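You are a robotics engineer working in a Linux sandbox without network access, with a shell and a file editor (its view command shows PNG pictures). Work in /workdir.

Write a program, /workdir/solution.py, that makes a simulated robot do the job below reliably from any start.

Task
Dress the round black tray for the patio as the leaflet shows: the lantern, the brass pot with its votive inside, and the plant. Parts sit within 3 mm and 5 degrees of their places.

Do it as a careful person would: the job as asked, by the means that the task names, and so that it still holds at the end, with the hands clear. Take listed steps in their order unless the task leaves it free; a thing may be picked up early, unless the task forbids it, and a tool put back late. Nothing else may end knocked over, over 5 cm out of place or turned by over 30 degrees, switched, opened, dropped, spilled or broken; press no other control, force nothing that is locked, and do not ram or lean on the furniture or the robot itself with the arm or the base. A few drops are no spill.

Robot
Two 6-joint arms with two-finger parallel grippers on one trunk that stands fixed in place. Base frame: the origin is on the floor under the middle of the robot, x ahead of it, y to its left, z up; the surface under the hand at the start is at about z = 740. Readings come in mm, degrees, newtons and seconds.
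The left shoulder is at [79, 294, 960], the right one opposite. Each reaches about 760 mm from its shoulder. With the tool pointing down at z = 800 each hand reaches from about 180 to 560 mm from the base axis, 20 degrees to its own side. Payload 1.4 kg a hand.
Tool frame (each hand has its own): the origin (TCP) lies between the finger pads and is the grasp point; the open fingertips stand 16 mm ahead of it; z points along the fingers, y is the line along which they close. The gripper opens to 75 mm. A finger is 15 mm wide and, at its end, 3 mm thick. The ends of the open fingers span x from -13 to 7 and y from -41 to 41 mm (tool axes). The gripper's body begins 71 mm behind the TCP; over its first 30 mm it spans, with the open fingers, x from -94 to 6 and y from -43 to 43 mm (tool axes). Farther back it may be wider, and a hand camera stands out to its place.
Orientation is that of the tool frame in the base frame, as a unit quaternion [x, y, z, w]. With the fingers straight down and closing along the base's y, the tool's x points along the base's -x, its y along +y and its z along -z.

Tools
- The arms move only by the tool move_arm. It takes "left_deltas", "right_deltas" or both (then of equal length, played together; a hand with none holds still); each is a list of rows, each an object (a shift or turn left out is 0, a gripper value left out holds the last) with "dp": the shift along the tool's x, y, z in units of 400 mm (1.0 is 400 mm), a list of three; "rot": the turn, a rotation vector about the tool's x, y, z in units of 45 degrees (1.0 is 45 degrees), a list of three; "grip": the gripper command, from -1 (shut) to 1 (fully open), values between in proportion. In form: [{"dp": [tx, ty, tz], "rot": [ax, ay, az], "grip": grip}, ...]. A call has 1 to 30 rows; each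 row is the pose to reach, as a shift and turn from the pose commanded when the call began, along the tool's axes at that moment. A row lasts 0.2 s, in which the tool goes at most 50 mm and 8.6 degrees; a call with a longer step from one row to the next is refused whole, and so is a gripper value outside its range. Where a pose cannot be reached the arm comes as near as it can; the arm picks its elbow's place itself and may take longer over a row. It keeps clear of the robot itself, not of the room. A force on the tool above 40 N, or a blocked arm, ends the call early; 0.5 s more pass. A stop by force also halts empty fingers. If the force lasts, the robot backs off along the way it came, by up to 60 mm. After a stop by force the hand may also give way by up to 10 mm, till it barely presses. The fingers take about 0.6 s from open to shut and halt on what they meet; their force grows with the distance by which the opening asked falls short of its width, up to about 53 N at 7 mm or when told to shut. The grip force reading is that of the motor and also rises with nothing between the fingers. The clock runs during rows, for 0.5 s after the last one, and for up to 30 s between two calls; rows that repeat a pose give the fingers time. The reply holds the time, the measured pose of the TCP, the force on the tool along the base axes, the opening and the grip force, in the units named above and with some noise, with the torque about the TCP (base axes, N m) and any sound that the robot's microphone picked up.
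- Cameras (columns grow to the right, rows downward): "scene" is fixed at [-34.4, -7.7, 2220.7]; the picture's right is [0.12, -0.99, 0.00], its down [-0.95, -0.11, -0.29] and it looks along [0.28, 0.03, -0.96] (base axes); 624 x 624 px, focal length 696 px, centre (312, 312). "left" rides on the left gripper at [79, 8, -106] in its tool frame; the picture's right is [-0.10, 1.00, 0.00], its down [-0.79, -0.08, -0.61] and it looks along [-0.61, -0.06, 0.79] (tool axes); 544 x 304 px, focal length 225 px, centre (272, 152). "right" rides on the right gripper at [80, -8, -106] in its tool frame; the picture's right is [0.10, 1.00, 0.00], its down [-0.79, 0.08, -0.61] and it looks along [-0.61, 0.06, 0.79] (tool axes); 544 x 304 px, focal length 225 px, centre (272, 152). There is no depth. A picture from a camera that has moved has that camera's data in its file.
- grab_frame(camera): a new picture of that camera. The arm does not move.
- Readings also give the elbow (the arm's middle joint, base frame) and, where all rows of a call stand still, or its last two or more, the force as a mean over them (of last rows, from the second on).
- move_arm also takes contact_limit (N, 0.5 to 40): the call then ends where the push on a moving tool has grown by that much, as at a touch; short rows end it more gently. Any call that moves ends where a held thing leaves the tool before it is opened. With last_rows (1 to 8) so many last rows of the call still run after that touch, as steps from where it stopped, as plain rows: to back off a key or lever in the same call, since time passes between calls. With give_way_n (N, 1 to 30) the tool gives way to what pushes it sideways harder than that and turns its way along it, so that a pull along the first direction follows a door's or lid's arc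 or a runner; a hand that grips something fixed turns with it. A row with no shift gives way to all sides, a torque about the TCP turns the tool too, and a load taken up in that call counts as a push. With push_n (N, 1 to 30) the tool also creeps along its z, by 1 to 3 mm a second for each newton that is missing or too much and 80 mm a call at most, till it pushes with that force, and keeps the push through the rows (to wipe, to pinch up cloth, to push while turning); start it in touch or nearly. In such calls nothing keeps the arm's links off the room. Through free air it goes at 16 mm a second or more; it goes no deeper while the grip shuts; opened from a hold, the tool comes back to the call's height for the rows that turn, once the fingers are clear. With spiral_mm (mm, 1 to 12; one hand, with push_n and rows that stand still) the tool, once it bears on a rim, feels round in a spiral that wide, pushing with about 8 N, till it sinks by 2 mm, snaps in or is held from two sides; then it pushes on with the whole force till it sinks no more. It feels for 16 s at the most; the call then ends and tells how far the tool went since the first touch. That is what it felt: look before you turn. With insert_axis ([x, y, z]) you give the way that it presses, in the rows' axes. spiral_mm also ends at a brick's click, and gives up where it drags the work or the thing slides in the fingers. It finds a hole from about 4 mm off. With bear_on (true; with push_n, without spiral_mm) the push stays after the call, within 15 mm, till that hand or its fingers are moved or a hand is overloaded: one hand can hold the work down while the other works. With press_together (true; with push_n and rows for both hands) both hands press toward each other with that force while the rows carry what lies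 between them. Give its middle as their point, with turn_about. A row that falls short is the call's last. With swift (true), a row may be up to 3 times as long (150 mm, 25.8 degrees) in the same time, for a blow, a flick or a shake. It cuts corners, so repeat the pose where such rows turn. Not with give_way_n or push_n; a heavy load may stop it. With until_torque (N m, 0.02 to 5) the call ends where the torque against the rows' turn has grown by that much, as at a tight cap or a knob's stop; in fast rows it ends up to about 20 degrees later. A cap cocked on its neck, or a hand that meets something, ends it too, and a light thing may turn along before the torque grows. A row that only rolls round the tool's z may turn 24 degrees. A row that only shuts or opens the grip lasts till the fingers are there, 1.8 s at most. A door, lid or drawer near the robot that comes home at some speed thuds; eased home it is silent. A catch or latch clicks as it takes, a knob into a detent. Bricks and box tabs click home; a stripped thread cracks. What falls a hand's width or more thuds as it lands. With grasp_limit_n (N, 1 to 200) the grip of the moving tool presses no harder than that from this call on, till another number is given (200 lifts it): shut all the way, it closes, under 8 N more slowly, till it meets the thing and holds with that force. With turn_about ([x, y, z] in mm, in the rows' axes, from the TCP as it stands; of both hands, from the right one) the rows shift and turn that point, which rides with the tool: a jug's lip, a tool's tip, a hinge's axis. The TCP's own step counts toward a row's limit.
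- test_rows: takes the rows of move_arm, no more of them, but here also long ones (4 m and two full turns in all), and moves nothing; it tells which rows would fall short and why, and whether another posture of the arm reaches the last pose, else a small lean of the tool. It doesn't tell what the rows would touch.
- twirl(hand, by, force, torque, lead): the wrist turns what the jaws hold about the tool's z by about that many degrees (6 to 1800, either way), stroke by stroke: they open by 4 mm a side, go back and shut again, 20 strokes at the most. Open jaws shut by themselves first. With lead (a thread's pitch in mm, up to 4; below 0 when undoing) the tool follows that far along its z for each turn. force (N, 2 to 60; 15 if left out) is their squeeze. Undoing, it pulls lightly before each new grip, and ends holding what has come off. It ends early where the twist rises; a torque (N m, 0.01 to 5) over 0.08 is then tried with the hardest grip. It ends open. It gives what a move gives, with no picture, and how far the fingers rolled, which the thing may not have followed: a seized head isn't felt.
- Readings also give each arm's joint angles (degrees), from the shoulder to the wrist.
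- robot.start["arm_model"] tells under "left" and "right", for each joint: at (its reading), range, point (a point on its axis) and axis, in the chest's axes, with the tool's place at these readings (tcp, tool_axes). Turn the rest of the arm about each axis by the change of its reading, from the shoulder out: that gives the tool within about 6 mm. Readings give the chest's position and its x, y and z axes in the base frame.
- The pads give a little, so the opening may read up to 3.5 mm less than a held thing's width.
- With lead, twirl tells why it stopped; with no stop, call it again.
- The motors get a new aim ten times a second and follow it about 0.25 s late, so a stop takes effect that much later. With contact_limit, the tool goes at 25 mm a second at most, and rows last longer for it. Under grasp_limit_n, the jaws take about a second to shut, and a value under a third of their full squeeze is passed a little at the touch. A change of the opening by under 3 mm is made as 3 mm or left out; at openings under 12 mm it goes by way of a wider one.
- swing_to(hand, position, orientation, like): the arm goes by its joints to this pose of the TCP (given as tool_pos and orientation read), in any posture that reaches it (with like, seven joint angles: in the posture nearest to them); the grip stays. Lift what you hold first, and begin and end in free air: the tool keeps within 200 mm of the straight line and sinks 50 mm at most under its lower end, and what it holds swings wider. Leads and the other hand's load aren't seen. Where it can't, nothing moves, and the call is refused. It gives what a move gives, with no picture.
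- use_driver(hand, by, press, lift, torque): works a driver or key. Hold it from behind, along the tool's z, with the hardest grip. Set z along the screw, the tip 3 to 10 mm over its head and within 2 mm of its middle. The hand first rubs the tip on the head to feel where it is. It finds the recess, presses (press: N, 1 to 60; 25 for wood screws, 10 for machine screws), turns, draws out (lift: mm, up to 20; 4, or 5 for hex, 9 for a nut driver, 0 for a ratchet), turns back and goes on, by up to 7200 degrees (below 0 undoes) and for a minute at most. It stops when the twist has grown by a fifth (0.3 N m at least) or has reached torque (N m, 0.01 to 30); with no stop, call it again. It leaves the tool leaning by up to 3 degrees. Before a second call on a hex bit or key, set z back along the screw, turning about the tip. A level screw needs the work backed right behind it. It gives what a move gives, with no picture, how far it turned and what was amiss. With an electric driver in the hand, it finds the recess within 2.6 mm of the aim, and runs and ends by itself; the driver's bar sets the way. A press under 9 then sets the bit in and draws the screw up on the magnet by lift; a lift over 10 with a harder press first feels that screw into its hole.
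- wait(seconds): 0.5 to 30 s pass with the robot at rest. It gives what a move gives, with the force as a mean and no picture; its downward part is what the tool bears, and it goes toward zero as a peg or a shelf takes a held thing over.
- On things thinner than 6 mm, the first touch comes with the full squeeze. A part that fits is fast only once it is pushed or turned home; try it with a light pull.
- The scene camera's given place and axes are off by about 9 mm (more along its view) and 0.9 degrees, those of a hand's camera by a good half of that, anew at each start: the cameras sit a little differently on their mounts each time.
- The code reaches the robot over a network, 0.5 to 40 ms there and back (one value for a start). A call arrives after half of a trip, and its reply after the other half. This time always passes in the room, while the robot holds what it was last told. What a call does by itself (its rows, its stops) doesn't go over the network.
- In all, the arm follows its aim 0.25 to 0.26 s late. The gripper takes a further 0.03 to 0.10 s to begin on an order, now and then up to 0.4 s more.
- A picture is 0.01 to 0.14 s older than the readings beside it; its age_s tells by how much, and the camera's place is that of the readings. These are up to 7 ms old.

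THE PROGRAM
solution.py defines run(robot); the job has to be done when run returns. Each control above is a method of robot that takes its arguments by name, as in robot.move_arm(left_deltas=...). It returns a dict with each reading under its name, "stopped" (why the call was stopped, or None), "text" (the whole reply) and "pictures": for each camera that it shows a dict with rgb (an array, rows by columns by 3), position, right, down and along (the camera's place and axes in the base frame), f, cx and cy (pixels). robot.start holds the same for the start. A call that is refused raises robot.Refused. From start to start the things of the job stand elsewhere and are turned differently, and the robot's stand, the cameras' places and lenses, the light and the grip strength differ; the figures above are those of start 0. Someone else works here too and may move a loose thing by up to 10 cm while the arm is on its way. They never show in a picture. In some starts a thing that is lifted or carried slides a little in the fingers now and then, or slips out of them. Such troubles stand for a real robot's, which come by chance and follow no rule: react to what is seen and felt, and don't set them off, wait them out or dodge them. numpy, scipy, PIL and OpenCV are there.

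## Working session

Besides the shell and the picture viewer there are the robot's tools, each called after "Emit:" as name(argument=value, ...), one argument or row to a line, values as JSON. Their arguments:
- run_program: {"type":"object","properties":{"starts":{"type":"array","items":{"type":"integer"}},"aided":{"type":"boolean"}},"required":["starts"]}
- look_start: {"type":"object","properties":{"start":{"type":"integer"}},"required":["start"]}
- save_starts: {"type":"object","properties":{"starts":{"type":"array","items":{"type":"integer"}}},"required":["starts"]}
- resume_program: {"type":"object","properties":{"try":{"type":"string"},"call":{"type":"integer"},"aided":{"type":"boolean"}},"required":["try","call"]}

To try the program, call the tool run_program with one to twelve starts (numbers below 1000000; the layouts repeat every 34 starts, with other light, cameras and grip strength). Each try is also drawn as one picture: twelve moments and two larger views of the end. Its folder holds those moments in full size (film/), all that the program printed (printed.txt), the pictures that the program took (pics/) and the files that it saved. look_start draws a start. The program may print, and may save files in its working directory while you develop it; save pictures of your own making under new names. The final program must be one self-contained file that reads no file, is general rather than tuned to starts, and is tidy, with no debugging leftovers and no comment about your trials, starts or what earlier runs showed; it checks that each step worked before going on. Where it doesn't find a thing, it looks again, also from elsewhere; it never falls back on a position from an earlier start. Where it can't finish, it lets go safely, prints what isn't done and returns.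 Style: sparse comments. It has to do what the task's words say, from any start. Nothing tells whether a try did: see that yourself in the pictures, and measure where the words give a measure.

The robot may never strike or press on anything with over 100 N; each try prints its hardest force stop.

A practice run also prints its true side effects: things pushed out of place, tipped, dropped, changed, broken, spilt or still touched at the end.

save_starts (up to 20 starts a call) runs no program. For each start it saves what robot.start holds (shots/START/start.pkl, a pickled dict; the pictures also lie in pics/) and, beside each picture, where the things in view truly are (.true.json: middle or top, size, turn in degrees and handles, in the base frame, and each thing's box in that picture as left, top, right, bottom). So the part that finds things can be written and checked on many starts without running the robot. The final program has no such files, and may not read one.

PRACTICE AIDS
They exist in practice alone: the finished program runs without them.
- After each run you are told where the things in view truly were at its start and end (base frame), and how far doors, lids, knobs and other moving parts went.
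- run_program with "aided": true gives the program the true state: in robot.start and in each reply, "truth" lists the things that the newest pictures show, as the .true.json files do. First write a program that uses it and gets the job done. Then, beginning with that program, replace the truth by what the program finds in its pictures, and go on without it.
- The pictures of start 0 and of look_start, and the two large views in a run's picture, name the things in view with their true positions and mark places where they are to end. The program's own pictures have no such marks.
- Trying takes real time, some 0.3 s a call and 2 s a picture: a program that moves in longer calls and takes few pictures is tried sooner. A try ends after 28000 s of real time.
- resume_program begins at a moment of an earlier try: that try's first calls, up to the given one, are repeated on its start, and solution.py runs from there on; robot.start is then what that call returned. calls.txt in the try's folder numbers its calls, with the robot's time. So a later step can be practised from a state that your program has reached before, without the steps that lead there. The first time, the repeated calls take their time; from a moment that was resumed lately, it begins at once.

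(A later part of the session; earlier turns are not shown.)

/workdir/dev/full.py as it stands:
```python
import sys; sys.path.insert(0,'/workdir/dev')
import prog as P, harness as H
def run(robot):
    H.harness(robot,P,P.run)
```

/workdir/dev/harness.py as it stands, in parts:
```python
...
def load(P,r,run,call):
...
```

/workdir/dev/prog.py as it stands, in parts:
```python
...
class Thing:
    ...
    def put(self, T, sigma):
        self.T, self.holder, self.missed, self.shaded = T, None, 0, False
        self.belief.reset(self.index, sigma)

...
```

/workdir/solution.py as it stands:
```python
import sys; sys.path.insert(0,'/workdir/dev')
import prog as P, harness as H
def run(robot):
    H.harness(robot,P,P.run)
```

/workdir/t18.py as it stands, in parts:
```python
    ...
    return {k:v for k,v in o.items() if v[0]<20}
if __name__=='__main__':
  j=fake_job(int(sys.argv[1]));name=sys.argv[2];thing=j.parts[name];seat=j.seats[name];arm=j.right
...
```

```bash
cd /workdir; cat src/h_sprigs.py src/i_job.py; cat dev/hooks.py dev/harness.py lg.sh
```

```text
# ---------------------------------------------------------------- sprigs

SPRIG_DEPTH = 34.


class Gardener(Hands):
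    """Sprigs are planted with a slanted grip on their leaves, while the other hand watches."""

    def holes(self):
        """The planter's holes as seats, the farthest first."""
        seats = [Seat(self.planter, hole - [0, 0, SPRIG_DEPTH], SPRIG_DEPTH, SPRIG_DEPTH + 22) for hole in HOLES]
        return sorted(seats, key=lambda seat: -seat.spot() @ [2, 1, 0])

    def beds(self, arm, sprig):
        """Free places on the table from which a sprig is easily taken for planting, with their costs."""
        x, y, heading = grid(np.arange(-120, 200, 40.), np.arange(-450, -190, 40.), np.arange(0, 360, 20) * RAD)
        beds = shift(*(self.tray.spot() + np.c_[x, y, 22.5 + 0 * x]).T) @ spin(Z, heading) @ spin(Y, np.pi / 2) @ shift(z=-LEAVES)
        skin = carry(beds, sprig.shape.skin)
        room = np.min([shape.distance(carry(inverse(T), skin)).min(1) for shape, T in self.solids([sprig])], 0)
        beds, room = beds[room > 15], room[room > 15]
        cost = self.stand_cost(self.right, beds @ HOLDS['sprig'].grasps[1][0], 60, OPEN, sprig) + 3 * np.maximum(1 - room / 50, 0)
        best = np.argsort(cost)[:min(120, np.isfinite(cost).sum())]
        return beds[best], cost[best]

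    def laying(self, arm, sprig, hold, grasp, beds):
        """The cost and tool pose of the best way to lay a sprig down with this grasp."""
        tools = np.vstack([beds[0] @ grasp, beds[0] @ spin(Z, np.pi) @ grasp])
        cost = self.stand_cost(arm, tools, hold.depth + 20, hold.width + 14, sprig) + np.tile(beds[1], 2)
        return (cost.min(), tools[cost.argmin()]) if len(cost) else (np.inf, None)

    def rearrangement(self, arm, sprig):
        """The cost, hold and grasp of the best way to lay a sprig out better."""
        beds, options = self.beds(arm, sprig), [(np.inf, None, None)]
        for hold in (BY_LEAVES, BY_STEM):
            for grasp, dislike in hold.grasps:
                taking = self.take_cost(arm, sprig, hold, grasp)
                if np.isfinite(taking).any():
                    cost = taking.min() + self.laying(arm, sprig, hold, grasp, beds)[0] + dislike
                    options.append((cost, hold, AROUND[taking.argmin()] @ grasp))
        return min(options, key=lambda option: option[0])

    def lay_down(self, arm):
        """Lays the held sprig on a free stretch of the table."""
        sprig, grasp = arm.held, inverse(arm.held.T)
        grasp = spin(Z, -np.arctan2(-grasp[X, Y], grasp[Y, Y])) @ grasp
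        cost, tool = self.laying(arm, sprig, arm.hold, grasp, self.beds(arm, sprig))
        if not np.isfinite(cost):
            raise Trouble('there is no free place for the sprig')
        self.go(arm, arm.solve(shift(z=25) @ tool))
        self.check_load(arm, 1, 2)
        lowest = carry(tool @ sprig.T, sprig.shape.skin)[:, Z].min()
        arm.glide(shift(z=TABLE - lowest) @ tool, 2., touching=True)
        self.let_go(arm)
        sprig.loosen((8, 8, 1), (1, 1, 3))

    def lookouts(self, arm, tool, mouth):
        """Readings for the other arm to watch a hole from, from two sides if there is room."""
        watcher, now = self.other(arm), arm.q
        probes = mouth + np.array([[0, 0, 2], [0, 0, 14], [0, 0, 30]])
        arm.q = arm.solve(self.aim(arm, tool, mouth + [0, 0, 3]))
        posts = [list(itertools.islice(self.viewpoints(watcher, probes, 175, 48, bearing * RAD, row=70), 4)) for bearing in (60, 200, 135)]
        arm.q = now
        return [some for some in posts if some]

    def plant(self, arm, seat):
        """Sets the held sprig into a hole. It is let go only once it has gone well in."""
        sprig, watcher, tool = arm.held, self.other(arm), self.approach(arm, seat)

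        def move(height, aside=0.):
            touching = min(height, sprig.spot()[Z] - seat.spot()[Z] - SPRIG_DEPTH) < 1
            arm.glide(self.aim(arm, tool, seat.spot() + aside + [0, 0, SPRIG_DEPTH + height]), 1.2, touching)
            self.check_load(arm, .15, .7 + touching, self.planter, eye=watcher)
            beside, above = seat.miss(sprig)
            return beside, above - SPRIG_DEPTH

        def enters(depth):
            beside, above = move(-depth)
            return beside < 2.5 and above < 4 - depth

        aside = 7 * unit((seat.spot() - self.planter.spot()) * [1, 1, 0])
        posts = self.lookouts(arm, tool, seat.spot() + [0, 0, SPRIG_DEPTH])
        self.go(arm, arm.solve(self.aim(arm, tool, seat.spot() + aside + [0, 0, SPRIG_DEPTH + 32])))
        self.check_load(arm, 1, 3, self.planter)
        for some in posts or [[]]:
            self.go_to_any(watcher, some)
            self.check_load(arm, 0, 0, self.planter, eye=watcher)
            seat.miss(sprig)  # dbg
        move(12, aside)
        for attempt in range(6):
            if attempt:
                move(5)
                self.go_to_any(watcher, posts[attempt % len(posts)])
                self.check_load(arm, .6, 2, self.planter, eye=watcher)
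            move(6)
            for more in (0, .2, .4, .6):
                if move(3 - more)[0] < 1 + more:
                    break
            if enters(9) and enters(21):
                break
        else:
            raise Trouble('the sprig does not go into its hole')
        sprig.hand_to(None)
        arm.grip(50)
        arm.hold = None
        sprig.put(shift(*seat.spot()), sigmas((1, 1, 3), 3))
        arm.glide(arm.tool() @ shift(z=-45), 4.)
        view = self.look(watcher, self.planter, sprig)
        self.park(watcher)
        return view


# ---------------------------------------------------------------- the job

FLOOR = 5.
SWEEP = (660, 110, 30), (630, 380, 25), (440, 440, 5), (430, 240, 5), (270, 360, 0)
SEARCH_ORDER = 'leaflet', 'planter', 'sleeve', 'pot', 'lantern base', 'lantern lid', 'pot lid', 'candle', 'votive', 'block'


class Job(Gardener):
    """The leaflet's steps, each checked and tried again if it went wrong."""

    def __init__(self, robot):
        super().__init__(robot)
        tray, pot, base, sleeve = (self.parts[name] for name in ('tray', 'pot', 'lantern base', 'sleeve'))
        self.seats = {'planter': Seat(tray, (8.2, -84.9, FLOOR)), 'pot': Seat(tray, (-76.5, 35.8, FLOOR)),
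                      'lantern base': Seat(tray, (69.9, 48.1, FLOOR)),
                      'votive': Seat(pot, (0, 0, 5), 7.5, 57), 'candle': Seat(base, (0, 0, 7), 20.5),
                      'sleeve': Seat(base, (0, 0, 7), 8.5, 90),
                      'pot lid': Seat(pot, (0, 0, 54.7), 7), 'lantern lid': Seat(sleeve, (0, 0, 142.7), 7)}
        self.placed = {}

    def survey(self, arm, spots, distance=400):
        views = []
        for x, y, slant in spots:
            self.view_from(arm, np.array([x, y, TABLE]), distance, slant, row=75, lowest=990, through=self.known())
            views.append(self.look(arm))
        return views

    def sweep(self, arm, jitter=0.):
        """Pictures of an arm's side of the table."""
        self.park(self.other(arm))
        spots = np.array(SWEEP) * [1, arm.side, 1] + [0, 40, 0]
        return self.survey(arm, spots + self.random.normal(size=spots.shape) * [jitter, jitter, 0], 400 - jitter)

    def calibrate(self, arm):
        """Looks at the tray from several sides."""
        self.park(self.other(arm))
        views = []
        for slant, twist in (20, 0), (10, 55), (28, -50), (5, -20), (35, 20), (15, 80):
            spot = np.array([400, 45 + 40 * arm.side, TABLE]) if self.tray.T is None else self.tray.spot()
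            self.view_from(arm, spot, 370, slant, twist=twist * arm.side * RAD, row=95, lowest=975, through=self.known())
            views.append(self.look(arm, *[self.tray] * (self.tray.T is not None)))
            if self.tray.T is None:
                self.find(self.tray, views[-1:])
            if sum(self.sighted(view, self.tray) for view in views) == 3:
                self.learn_wood(views)
                return views
        self.tray.T = None
        raise Trouble('the tray was not found')

    def explore(self):
        views = []
        for arm in self.arms:
            views += self.calibrate(arm)[:1] + self.sweep(arm)
        for more in (True, True, False):
            for name in SEARCH_ORDER:
                if self.parts[name].T is None:
                    self.find(self.parts[name], views)
            self.find_sprigs([view for view in views if view.arm is self.right], [sprig for sprig in self.sprigs if sprig.T is None])
            if len(self.known()) == len(self.parts) + len(self.sprigs) or not more:
                return
            views = self.sweep(self.right, 40) + self.sweep(self.left, 40)

    def nearest_arm(self, spot):
        return min(self.arms, key=lambda arm: norm((arm.shoulder - spot) * [0, 1, 0] + [0, 30, 0]))

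    def rise(self, arm):
        """Lifts a hand straight up, above all that may stand where it is not expected."""
        height = TABLE + 200 - arm.tool()[Z, 3]
        if height > 0:
            self.go(arm, self.raised(arm, arm.q, height))

    def search(self, thing):
        """Looks for a lost thing: around where it last was, then over the whole table."""
        last, thing.T = None if thing.T is None else thing.pose() @ [0, 0, thing.shape.height / 2, 1], None

        def spotted(views, near=None):
            if thing in self.sprigs:
                self.find_sprigs(views, [thing])
                return thing.T is not None
            return self.find(thing, views, near=near) or self.find(thing, views, TABLE + FLOOR, self.tray.spot())

        for arm in self.arms:
            self.rise(arm)
        if last is not None:
            arm, views = self.nearest_arm(last[:3]), []
            self.park(self.other(arm))
            for dx, dy in (0, 0), (70, 70), (-70, -70), (70, -70), (-70, 70):
                views += self.survey(arm, [(last[X] + dx, last[Y] + dy, 5)], 330)
                if len(views) > 1 and spotted(views, last):
                    return
        views = []
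        for arm in self.arms:
            views += self.sweep(arm, 30) + self.survey(arm, [(*self.tray.spot()[:2], 10)])
        if not spotted(views):
            raise Trouble(f'the {thing.name} was not found')

    def inspect(self, thing, distance=210):
        """Looks at a thing from close by, and finds it again if it has gone."""
        wanted = 1 + (thing in self.sprigs)
        for slant in 15, 32, 5, 40, 22:
            if thing.T is None or thing.missed > 1:
                self.search(thing)
            spot = (thing.pose() @ [0, 0, 60 if thing in self.sprigs else thing.shape.height, 1])[:3]
            arm = self.nearest_arm(spot)
            self.park(self.other(arm))
            self.view_from(arm, spot, distance, slant, through=[thing])
            missed = thing.missed
            if self.sighted(self.look(arm, thing), thing):
                thing.missed, wanted = 0, wanted - 1
            else:
                thing.missed = max(thing.missed, missed + 1)
            if not wanted:
                return
        raise Trouble(f'the {thing.name} cannot be made out')

    def make_room(self, thing, seat):
        """Moves a neighbour that is in the way, or else the thing itself, to a free place."""
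        loose = [other for other in self.known() if other.name in self.seats and other not in self.placed]
        for other in sorted(loose, key=lambda other: norm(other.spot() - thing.spot()) or np.inf):
            if other is not thing:
                T, other.T = other.T, None
                helps, other.T = self.choose(thing, seat, self.arms)[1], T
            if (other is thing or helps) and self.choose(other, None, self.arms)[1]:
                self.inspect(other)
                _, arm, grasp = self.choose(other, None, self.arms)
                if arm:
                    self.take(arm, other, HOLDS[other.name], grasp)
                    return self.set_aside(arm, thing)
        raise Trouble(f'the {thing.name} is out of reach')

    def sits(self, thing, seat):
        """Whether a part that has been let go is in its place."""
        if abs(seat.miss(thing)[1]) > 3.5 or thing.tilt() > 3.5 * RAD:
            return False
        self.rest(thing, seat.host, seat.spot, 1. if seat.depth else 100.)
        twist = wrap(np.arctan2(thing.T[Y, X], thing.T[X, X]), np.pi / 2) if thing is self.planter else 0
        return seat.miss(thing)[0] < seat.leeway + .8 + .15 * self.setbacks and abs(twist) < 2.5 * RAD

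    def fit_part(self, name):
        thing, seat = self.parts[name], self.seats[name]
        if seat.host.missed:
            self.inspect(seat.host, 210 + seat.host.shape.radius)
        self.inspect(thing)
        if not self.choose(thing, seat, self.arms)[1]:
            self.make_room(thing, seat)
            self.inspect(thing)
        _, arm, grasp = self.choose(thing, seat, self.arms)
        if not arm:
            raise Trouble(f'the {name} is out of reach')
        self.take(arm, thing, HOLDS[name], grasp)
        self.lower(arm, seat)
        view = self.let_go(arm)
        if not seat.depth or not self.sighted(view, thing):
            self.view_from(arm, thing.spot() + [0, 0, thing.shape.height], 300 - 90 * bool(seat.depth), 0, row=85, through=[thing, seat.host])
            view = self.look(arm, seat.host, thing)
        if not (self.sighted(view, thing, .4) and self.sits(thing, seat)):
            raise Trouble(f'the {name} is not in its place')
        self.placed[thing] = seat
        dbg('placed', name)

    def fit_sprig(self, seat):
        arm, loose = self.right, [sprig for sprig in self.sprigs if sprig not in self.placed]
        for sprig in loose:
            if sprig.T is not None and sprig.missed:
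                self.inspect(sprig)
        if all(sprig.T is None for sprig in loose):
            self.search(loose[0])
        loose = [sprig for sprig in loose if sprig.T is not None]
        cost, sprig = min(((self.choose(sprig, seat, [arm])[0], sprig) for sprig in loose), key=lambda option: option[0])
        if cost > 7 + self.setbacks:
            better, other = min(((self.rearrangement(arm, sprig)[0], sprig) for sprig in loose), key=lambda option: option[0])
            if np.isfinite(better):
                sprig = other
                self.inspect(sprig)
                _, hold, grasp = self.rearrangement(arm, sprig)
                dbg('rearrange', better, hold is BY_STEM)
                if hold:
                    self.take(arm, sprig, hold, grasp)
                    self.lay_down(arm)
        self.inspect(sprig)
        grasp = self.choose(sprig, seat, [arm])[2]
        if grasp is None:
            raise Trouble('no sprig is within reach')
        self.take(arm, sprig, HOLDS['sprig'], grasp)
        if not self.leafy(self.plant(arm, seat), sprig):
            self.inspect(sprig)
        if seat.miss(sprig)[0] > 4 or sprig.tilt() > 10 * RAD:
            raise Trouble('a sprig is not in its hole')
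        sprig.put(shift(*seat.spot()), sigmas(1, 2))
        self.placed[sprig] = seat
        dbg('placed sprig')

    def free_hands(self):
        """Puts down what the hands hold and draws them back."""
        for arm, gently in itertools.product(self.arms, (True, True, False)):
            try:
                if arm.held and arm.grips() and gently:
                    self.lay_down(arm) if arm.held in self.sprigs else self.set_aside(arm)
                elif arm.hold:
                    if arm.held:
                        arm.held.missed = 1
                    self.let_go(arm)
            except Trouble as trouble:
                dbg('TROUBLE in recovery', trouble)

    def persist(self, step, *arguments):
        """Tries a step until it has worked."""
        for self.setbacks in range(8):
            try:
                return step(*arguments)
            except Trouble as trouble:
                dbg('TROUBLE', trouble)
                last = trouble
                self.free_hands()
        raise last

    def dress(self):
        self.persist(self.explore)
        for name in self.seats:
            self.persist(self.fit_part, name)
        for seat in self.holes():
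            self.persist(self.fit_sprig, seat)

    def finish(self):
        for arm in self.arms:
            try:
                self.park(arm)
            except Trouble as trouble:
                print(f'Not parked: {trouble}.')
        missing = [name for name in self.seats if self.parts[name] not in self.placed] + ['sprig' for sprig in self.sprigs if sprig not in self.placed]
        print(f'Not in place: {", ".join(missing)}.' if missing else 'The tray is dressed.')


def run(robot):
    job = Job(robot)
    try:
        job.dress()
    except Trouble as trouble:
        print(f'Stopped: {trouble}.')
    job.finish()
# dev hooks: logging + overlays
import pickle as _pk, os as _os, sys as _sys, time as _time
np.set_printoptions(precision=2,suppress=True,linewidth=220)
class DBG: out=_sys.stdout; level=1; n=0; draw=True; dir='.'; call=0; truth=[]; snaps={}; snap=False
_NAMES={id(s):n for n,s in SHAPES.items()}
def _shape(n): return SHAPES[n]
Shape.__reduce__=lambda s:(_shape,(_NAMES[id(s)],))
_HOLDS=[*HOLDS.values(),BY_LEAVES,BY_STEM]
def _hold(k): return _HOLDS[k]
Hold.__reduce__=lambda s:(_hold,(_HOLDS.index(s),))
def dbg(*a,level=1):
    if level<=DBG.level or DBG.out is not _sys.stdout: print(('' if level==1 else '    ')+f'[{DBG.call}]',*[round(float(x),2) if isinstance(x,(float,np.floating)) else x for x in a],file=DBG.out,flush=True)
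def overlay(job,view,z=2):
    im=cv2.resize(view.rgb,None,fx=z,fy=z,interpolation=cv2.INTER_CUBIC);cam=view.camera
    for t in job.known():
        f=view.fits.get(t);T=inverse(cam)@t.pose()
        if f is None: continue
        col=(0,255,0) if f.match>.45 else (255,0,0)
        for p,d in zip(pixels(carry(T,f.edges[:,:3])),f.d): cv2.circle(im,tuple(((p+.5)*z*8-4).astype(int)),5,col if abs(d)<.9 else (255,0,255),-1,cv2.LINE_AA,3)
    return im
def dbg_view(job,view,when,first=()):
    if when=='before':
        DBG.n+=1
        if DBG.snap:
            r=job.robot;job.robot=None;DBG.snaps[DBG.call]=_pk.dumps((job,view.arm,first));job.robot=r
        return
    dbg('look',DBG.n,view.arm.name,' '.join(f"{t.name[:3]}{t.name[-1]}:{f.count}/{f.match*100:.0f}" for t,f in view.fits.items() if f))
    o=''
    for t in first:
        if t.T is None: continue
        c=(t.pose()@[0,0,t.shape.height/2,1])[:3];m=[x for x in DBG.truth if x['name'].endswith(t.name)]
        if m: x=min(m,key=lambda x:norm(c-x['centre']));o+=f" | {t.name} true {np.array(x['centre']).astype(int)} t{x['tilt']} y{x['yaw']:.0f} err {np.round(c-x['centre'],1)} t{t.tilt()/RAD:.1f}"
    if o: dbg('   ',o)
    if DBG.draw: cv2.imwrite(f'{DBG.dir}/v{DBG.call:03d}.jpg',overlay(job,view)[...,::-1],[1,85])
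import sys,pickle,traceback,time,os,json
import numpy as np,cv2
class Proxy:
    def __init__(s,robot,DBG):
        s.r=robot;s.start=robot.start;s.Refused=robot.Refused;s.log=[('start',{},robot.start)];s.D=DBG;s.seen=[];s.note(robot.start)
    def note(s,r):
        new=r.get('truth') or []
        s.seen=[t for t in s.seen if not any(t['name']==x['name'] and ('sprig' != t['name'][-5:] or np.linalg.norm(np.subtract(t['centre'],x['centre']))<25) for x in new)]+list(new)
        s.D.truth=s.seen
    def __getattr__(s,n):
        if n.startswith('__'): raise AttributeError(n)
        def f(**k):
            r=getattr(s.r,n)(**k);s.D.call+=1;s.log.append((n,k,r))
            if n=='grab_frame': s.note(r)
            return r
        return f
def snapshot(job,name):
    r=job.robot;job.robot=None;pickle.dump(job,open(name,'wb'));job.robot=r
def harness(robot,P,body):
    P.DBG.out=open('log.txt','w');P.DBG.snap=True;P.DBG.snaps={};P.DBG.call=P.DBG.n=0;r=Proxy(robot,P.DBG);t=time.process_time()
    try: body(r)
    except Exception:
        print(traceback.format_exc()[-600:]);P.dbg(traceback.format_exc())
    P.dbg('END cpu',time.process_time()-t,'calls',P.DBG.call)
    for n,k,x in r.log:
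        for p in x.get('pictures',{}).values(): p['png']=cv2.imencode('.png',p.pop('rgb'))[1] if 'rgb' in p else p.get('png')
    pickle.dump(r.log,open('log.pkl','wb'));pickle.dump(P.DBG.snaps,open('snaps.pkl','wb'))
def report(P,job,truth=None):
    truth=truth or P.DBG.truth
    for t in job.known():
        c=(t.pose()@[0,0,t.shape.height/2,1])[:3] if t.name!='leaflet' else (t.pose()@[96,0,132,1])[:3]
        m=[x for x in truth if x['name'].endswith(t.name)]
        if m:
            x=min(m,key=lambda x:np.linalg.norm(c-x['centre']));z=t.pose()[:3,2]
            yaw=np.arctan2(z[1],z[0]) if t.name=='sprig' else np.arctan2(*t.pose()[1::-1,0])
            P.dbg('REP',t.name,c,'err',c-x['centre'],'tilt',t.tilt()/P.RAD,x['tilt'],'yaw',yaw/P.RAD,x['yaw'])
    P.dbg('unknown',[t.name for t in [*job.parts.values(),*job.sprigs] if t.T is None])
class Replay:
    """replays a logged run, as long as the calls are of the same kind"""
    class Refused(Exception): pass
    def __init__(s,d): s.log=pickle.load(open(d+'/log.pkl','rb'));s.start=s.log[0][2];s.k=0
    def __getattr__(s,n):
        if n.startswith('__'): raise AttributeError(n)
        def f(**k):
            s.k+=1;assert s.log[s.k][0]==n,(s.k,n);return s.log[s.k][2]
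        return f
def load(P,r,run,call):
    job=pickle.load(open(f'/workdir/runs/{run}/job{call}.pkl','rb'));job.robot=r;P.DBG.call=call
    for t in [*job.parts.values(),*job.sprigs]: t.shape=P.SHAPES[t.name]
    fresh=object.__new__(P.Job);r0=pickle.load(open(f'/workdir/shots/0/start.pkl','rb'))
    class R: start=r0
    fresh.__init__(R)
    for k,v in vars(fresh).items():
        if not hasattr(job,k): setattr(job,k,v)
    for a,b in zip([*job.arms,*job.parts.values(),*job.sprigs],[*fresh.arms,*fresh.parts.values(),*fresh.sprigs]):
        for k,v in vars(b).items():
            if not hasattr(a,k): setattr(a,k,v)
    for n,s in fresh.seats.items(): s.host=job.parts[s.host.name];job.seats[n]=s
    return job

def rgb_of(log,call,name):
    return cv2.imdecode(log[call][2]['pictures'][name]['png'],cv2.IMREAD_COLOR)
class Past:
    """the job as it was when a call's picture had just been taken"""
    def __init__(s,run):
        import glob
        d=glob.glob(f'/workdir/runs/{run}*')[0];s.log=pickle.load(open(d+'/log.pkl','rb'));s.snaps=pickle.load(open(d+'/snaps.pkl','rb'));s.dir=d
    def at(s,call):
        job,arm,first=pickle.loads(s.snaps[call]);pic=dict(s.log[call][2]['pictures'][arm.name]);pic['rgb']=rgb_of(s.log,call,arm.name)
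        class R:
            def grab_frame(_,camera): return {'pictures':{camera:pic}}
        job.robot=R();return job,arm,first
#!/bin/bash
# lg.sh run [pattern] [width] [from] [to]
grep -v "^    \[" runs/$1*/log.txt | awk -F'[][]' -v a=${4:-0} -v b=${5:-99999} '($2+0>=a && $2+0<=b) || $0 !~ /^\[/' | grep -E "${2:-gripped|placed|TROUBLE|moved|CUT|Error|END|no way|rearr}" | cut -c1-${3:-190}
```

```bash
cd /workdir; ls runs/018_start1 | head -20; ls runs/018_start1 | wc -l; ls runs; ls dev; cat runs/018_start1/printed.txt | tail -5; ./lg.sh 018_start1 | head -80
```

```text
calls.txt
film
film.png
log.pkl
log.txt
pics
printed.txt
snaps.pkl
solution.py
v003.jpg
v005.jpg
v008.jpg
v010.jpg
v012.jpg
v014.jpg
v016.jpg
v018.jpg
v021.jpg
v023.jpg
v026.jpg
423
003_start2
004_start0
005_start0
006_start0
006_start7
007_start2
008_start2
009_start7
010_start0
010_start13
010_start19
011_start0
012_start0
013_start0
014_start0
015_start0
015_start7
016_start0
017_start0
018_start1
018_start2
018_start3
E.pkl
__pycache__
base.py
exp_plant.py
expl.py
fake.py
fit0.py
full.py
harness.py
hooks.py
kin.py
ov.py
plot.py
prog.py
The tray is dressed.
[46] gripped planter 5.7
[63] placed planter
[73] gripped pot 4.6
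[90] placed pot
[96] TROUBLE the lantern base is not where it was
[114] gripped lantern base 56.7
[135] placed lantern base
[147] gripped votive 38.9
[155] moved votive 0.17 0.64 [ 0.53 -4.84 -5.9   0.78 -2.15  2.51]
[197] moved pot 0.47 0.9 [ 0.06  0.37  0.75  0.05 -1.1   1.02]
[225] TROUBLE the votive does not go into its place
[227] moved votive 0.29 0.63 [ 0.56  1.75 14.3  -4.19 -5.95  7.55]
[242] gripped votive 38.9
[255] moved pot 0.33 0.94 [-0.15  0.65  1.63  0.16  0.87 -0.72]
[258] TROUBLE the votive is not in its place
[264] moved votive 0.39 0.83 [-1.67  0.02 -2.91 -1.42  1.67 -0.26]
[271] gripped votive 39.3
[289] placed votive
[301] gripped candle 44.7
[306] moved lantern base 0.34 0.72 [-1.08  1.52  2.17  0.11 -0.83  1.13]
[306] moved candle 0.49 0.97 [ -1.06 -19.2   15.91  -2.61   5.71  -4.81]
[317] placed candle
[327] gripped sleeve 5.2
[333] moved sleeve 0.28 0.93 [-0.57 -4.73  3.63 -0.86  0.16 -0.5 ]
[342] placed sleeve
[353] gripped pot lid 16.8
[374] placed pot lid
[386] gripped lantern lid 22.9
[405] placed lantern lid
[410] rearrange 0.23 False
[419] gripped sprig 38.4
[441] gripped sprig 37.8
[471] placed sprig
[475] rearrange 0.84 False
[484] gripped sprig 37.4
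[508] gripped sprig 38.4
[538] placed sprig
[542] rearrange 3.3 False
[551] gripped sprig 37.4
[575] gripped sprig 36.1
[581] TROUBLE the left camera finds no place to look from
[601] gripped sprig 36.1
[607] TROUBLE the left camera finds no place to look from
[627] gripped sprig 38.6
[633] TROUBLE the left camera finds no place to look from
[653] gripped sprig 38.0
[659] TROUBLE the left camera finds no place to look from
[679] gripped sprig 36.3
[705] placed sprig
[709] rearrange 6.36 True
[718] gripped sprig 5.7
[741] gripped sprig 37.4
[757] moved sprig 0.56 0.78 [-4.12  4.32  7.07 -2.68 -2.41 -1.01]
[827] TROUBLE the sprig does not go into its hole
[848] gripped sprig 37.4
[854] TROUBLE the left camera finds no place to look from
[874] gripped sprig 37.0
[880] TROUBLE the left camera finds no place to look from
[900] gripped sprig 36.3
[906] TROUBLE the left camera finds no place to look from
[926] gripped sprig 38.0
[932] TROUBLE the left camera finds no place to look from
[952] gripped sprig 38.0
[981] placed sprig
[983] END cpu 148.61 calls 983
```

View /workdir/start0/pics/000_scene.png

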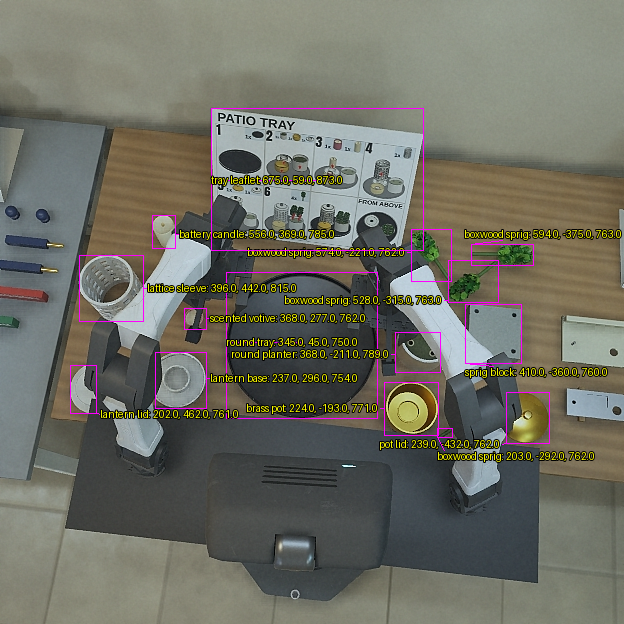

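```bash
cd /workdir; cat > t40.py <<'E'
import pickle,collections,numpy as np
log=pickle.load(open('runs/018_start2/log.pkl','rb'))
c=collections.Counter()
for n,k,r in log: c[n,tuple(r.get('pictures',{}).keys())]+=1
print(c)
for i in (100,101,102,103):
    n,k,r=log[i];print(i,n,r.get('time_s'),[ (kk,len(v)) for kk,v in k.items() if 'delt' in kk],list(r.keys()))
rows=sum(len(v) for n,k,r in log for kk,v in k.items() if 'delt' in kk)
print('rows',rows,'time',log[-1][2].get('time_s'),log[-2][2].get('time_s'))
E
python t40.py; tail -5 runs/018_start2/calls.txt; ./lg.sh 018_start2 | head -70;  ./lg.sh 018_start3 | head -70
```

```text
Counter({('move_arm', ()): 406, ('grab_frame', ('right',)): 158, ('grab_frame', ('left',)): 145, ('start', ('scene', 'right', 'left')): 1})
100 grab_frame None [] ['stopped', 'text', 'taken', 'truth', 'pictures']
101 move_arm 196.8 [('right_deltas', 10)] ['stopped', 'text', 'time_s', 'left_tool_pos', 'left_orientation', 'left_contact_force', 'left_ft_torque', 'left_width', 'left_grasp_force', 'left_joint angles', 'left_elbow', 'right_tool_pos', 'right_orientation', 'right_contact_force', 'right_ft_torque', 'right_width', 'right_grasp_force', 'right_joint angles', 'right_elbow', "right joints allow a turn about the tool's z of", 'chest position', 'chest axes', 'truth', 'pictures']
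102 grab_frame None [] ['stopped', 'text', 'taken', 'truth', 'pictures']
103 move_arm 198.7 [('right_deltas', 6)] ['stopped', 'text', 'time_s', 'left_tool_pos', 'left_orientation', 'left_contact_force', 'left_ft_torque', 'left_width', 'left_grasp_force', 'left_joint angles', 'left_elbow', 'right_tool_pos', 'right_orientation', 'right_contact_force', 'right_ft_torque', 'right_width', 'right_grasp_force', 'right_joint angles', 'right_elbow', "right joints allow a turn about the tool's z of", 'chest position', 'chest axes', 'truth', 'pictures']
rows 4964 time 1328.9 1322.2
705 1313.6 s move_arm
706 1313.6 s grab_frame
707 1320.5 s move_arm
708 1322.2 s move_arm
709 1328.9 s move_arm
[44] gripped planter 4.0
[82] placed planter
[88] moved sprig 0.14 0.84 [-9.13  3.29  5.13 -2.65 -7.6   9.94]
[92] gripped pot 5.0
[117] placed pot
[128] gripped lantern base 56.7
[155] placed lantern base
[165] gripped votive 39.1
[181] placed votive
[191] gripped candle 45.0
[205] placed candle
[215] gripped sleeve 6.2
[230] placed sleeve
[241] gripped pot lid 16.7
[256] placed pot lid
[268] gripped lantern lid 22.9
[280] moved sleeve 0.56 0.77 [ 0.33  0.05  0.09 -0.02  0.1   0.18]
[287] placed lantern lid
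[301] gripped sprig 37.2
[331] placed sprig
[345] gripped sprig 38.8
[376] placed sprig
[389] TROUBLE no sprig is within reach
[393] rearrange 1.69 False
[402] gripped sprig 38.4
[426] gripped sprig 38.8
[432] TROUBLE the left camera finds no place to look from
[440] TROUBLE the right camera finds no place to look from
[444] rearrange 2.49 True
[453] gripped sprig 5.6
[472] moved sprig 0.17 0.75 [ -4.7    2.37   5.01   2.06  10.73 -12.34]
[474] moved sprig 0.28 0.83 [-2.06 -2.38  3.58 -4.72 -7.85 14.95]
[484] gripped sprig 0.0
[485] TROUBLE the sprig is not in the fingers
[489] moved sprig 0.0 0.83 [17.43  7.26 -3.55  0.82 -0.44  1.28]
[500] gripped sprig 36.3
[564] TROUBLE the right arm cannot reach that far
[580] gripped sprig 36.6
[585] TROUBLE the left camera finds no place to look from
[605] gripped sprig 38.1
[634] placed sprig
[680] gripped sprig 36.6
[708] placed sprig
[709] END cpu 117.41 calls 709
[45] gripped planter 4.8
[61] placed planter
[71] gripped pot 4.3
[90] placed pot
[102] gripped lantern base 55.4
[118] placed lantern base
[130] gripped candle 45.1
[149] gripped votive 38.9
[166] placed votive
[177] gripped candle 45.1
[181] CUT left time_s: 361.9
[181] TROUBLE the left arm was stopped
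[199] gripped candle 45.1
[213] placed candle
[223] gripped sleeve 6.2
[229] moved sleeve 0.4 0.79 [-4.68 -0.45  2.07 -2.02 -3.67 -0.27]
[260] placed sleeve
[267] moved pot lid 0.48 0.72 [-0.06  0.68 -0.02 -2.23 -0.37  0.05]
[271] gripped pot lid 16.8
[304] placed pot lid
[316] gripped lantern lid 22.8
[331] placed lantern lid
[334] moved sprig 0.0 1.0 [ 3.75  7.11  5.35  0.07  0.26 -0.41]
[336] TROUBLE the right camera finds no place to look from
[336] TROUBLE the right camera finds no place to look from
[336] TROUBLE the right camera finds no place to look from
[336] TROUBLE the right camera finds no place to look from
[336] TROUBLE the right camera finds no place to look from
[336] TROUBLE the right camera finds no place to look from
[336] TROUBLE the right camera finds no place to look from
[336] TROUBLE the right camera finds no place to look from
[337] END cpu 80.55 calls 337
```

```bash
cd /workdir; cat > build.py <<'E'
import ast,glob,re,sys
def source(): return ''.join(open(f).read() for f in sorted(glob.glob('/workdir/src/*.py')))
def dev():
    s=source();open('/workdir/dev/prog.py','w').write(s+'\n\n'+open('/workdir/dev/hooks.py').read())
def clean():
    s=source();lines=s.split('\n');drop=set();put={}
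    def isdbg(n): return isinstance(n,ast.Expr) and isinstance(n.value,ast.Call) and getattr(n.value.func,'id','').startswith('dbg') or lines[n.lineno-1].endswith('# dbg')
    for node in ast.walk(ast.parse(s)):
        for field in ('body','orelse','finalbody'):
            body=getattr(node,field,None)
            if isinstance(body,list) and body:
                bad=[n for n in body if isdbg(n)]
                for n in bad: drop|=set(range(n.lineno-1,n.end_lineno))
                if len(bad)==len(body): put[body[0].lineno-1]=' '*body[0].col_offset+'continue'
                if isinstance(node,ast.ExceptHandler) and node.name and not any(isinstance(x,ast.Name) and x.id==node.name for n in body if n not in bad for x in ast.walk(n)):
                    put[node.lineno-1]=lines[node.lineno-1].replace(' as '+node.name,'')
    out='\n'.join(put.get(k,l) for k,l in enumerate(lines) if k not in drop or k in put)
    assert 'dbg' not in out,[l for l in out.split('\n') if 'dbg' in l]
    compile(out,'solution.py','exec')
    return out
if __name__=='__main__':
    dev();open('/workdir/dev/final.py','w').write(clean())
    if 'final' in sys.argv: open('/workdir/solution.py','w').write(clean())
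    if 'dev' in sys.argv: open('/workdir/solution.py','w').write(open('/workdir/dev/full.py').read())
E
python build.py; wc dev/final.py; grep -n -B3 "continue" dev/final.py | head -60; python -m pyflakes dev/final.py 2>&1 | head
```

```text
 1894 12137 95244 dev/final.py
253-
254-        for r, z, tint, side, arc, *centre in self.rings:
255-            if plain and centre:
256:                continue
--
1324-            try:
1325-                return self.go(arm, goal, None if arm.held else OPEN)
1326-            except Trouble:
1327:                continue
--
1856-                        arm.held.missed = 1
1857-                    self.let_go(arm)
1858-            except Trouble:
1859:                continue
python3.13: No module named pyflakes
```

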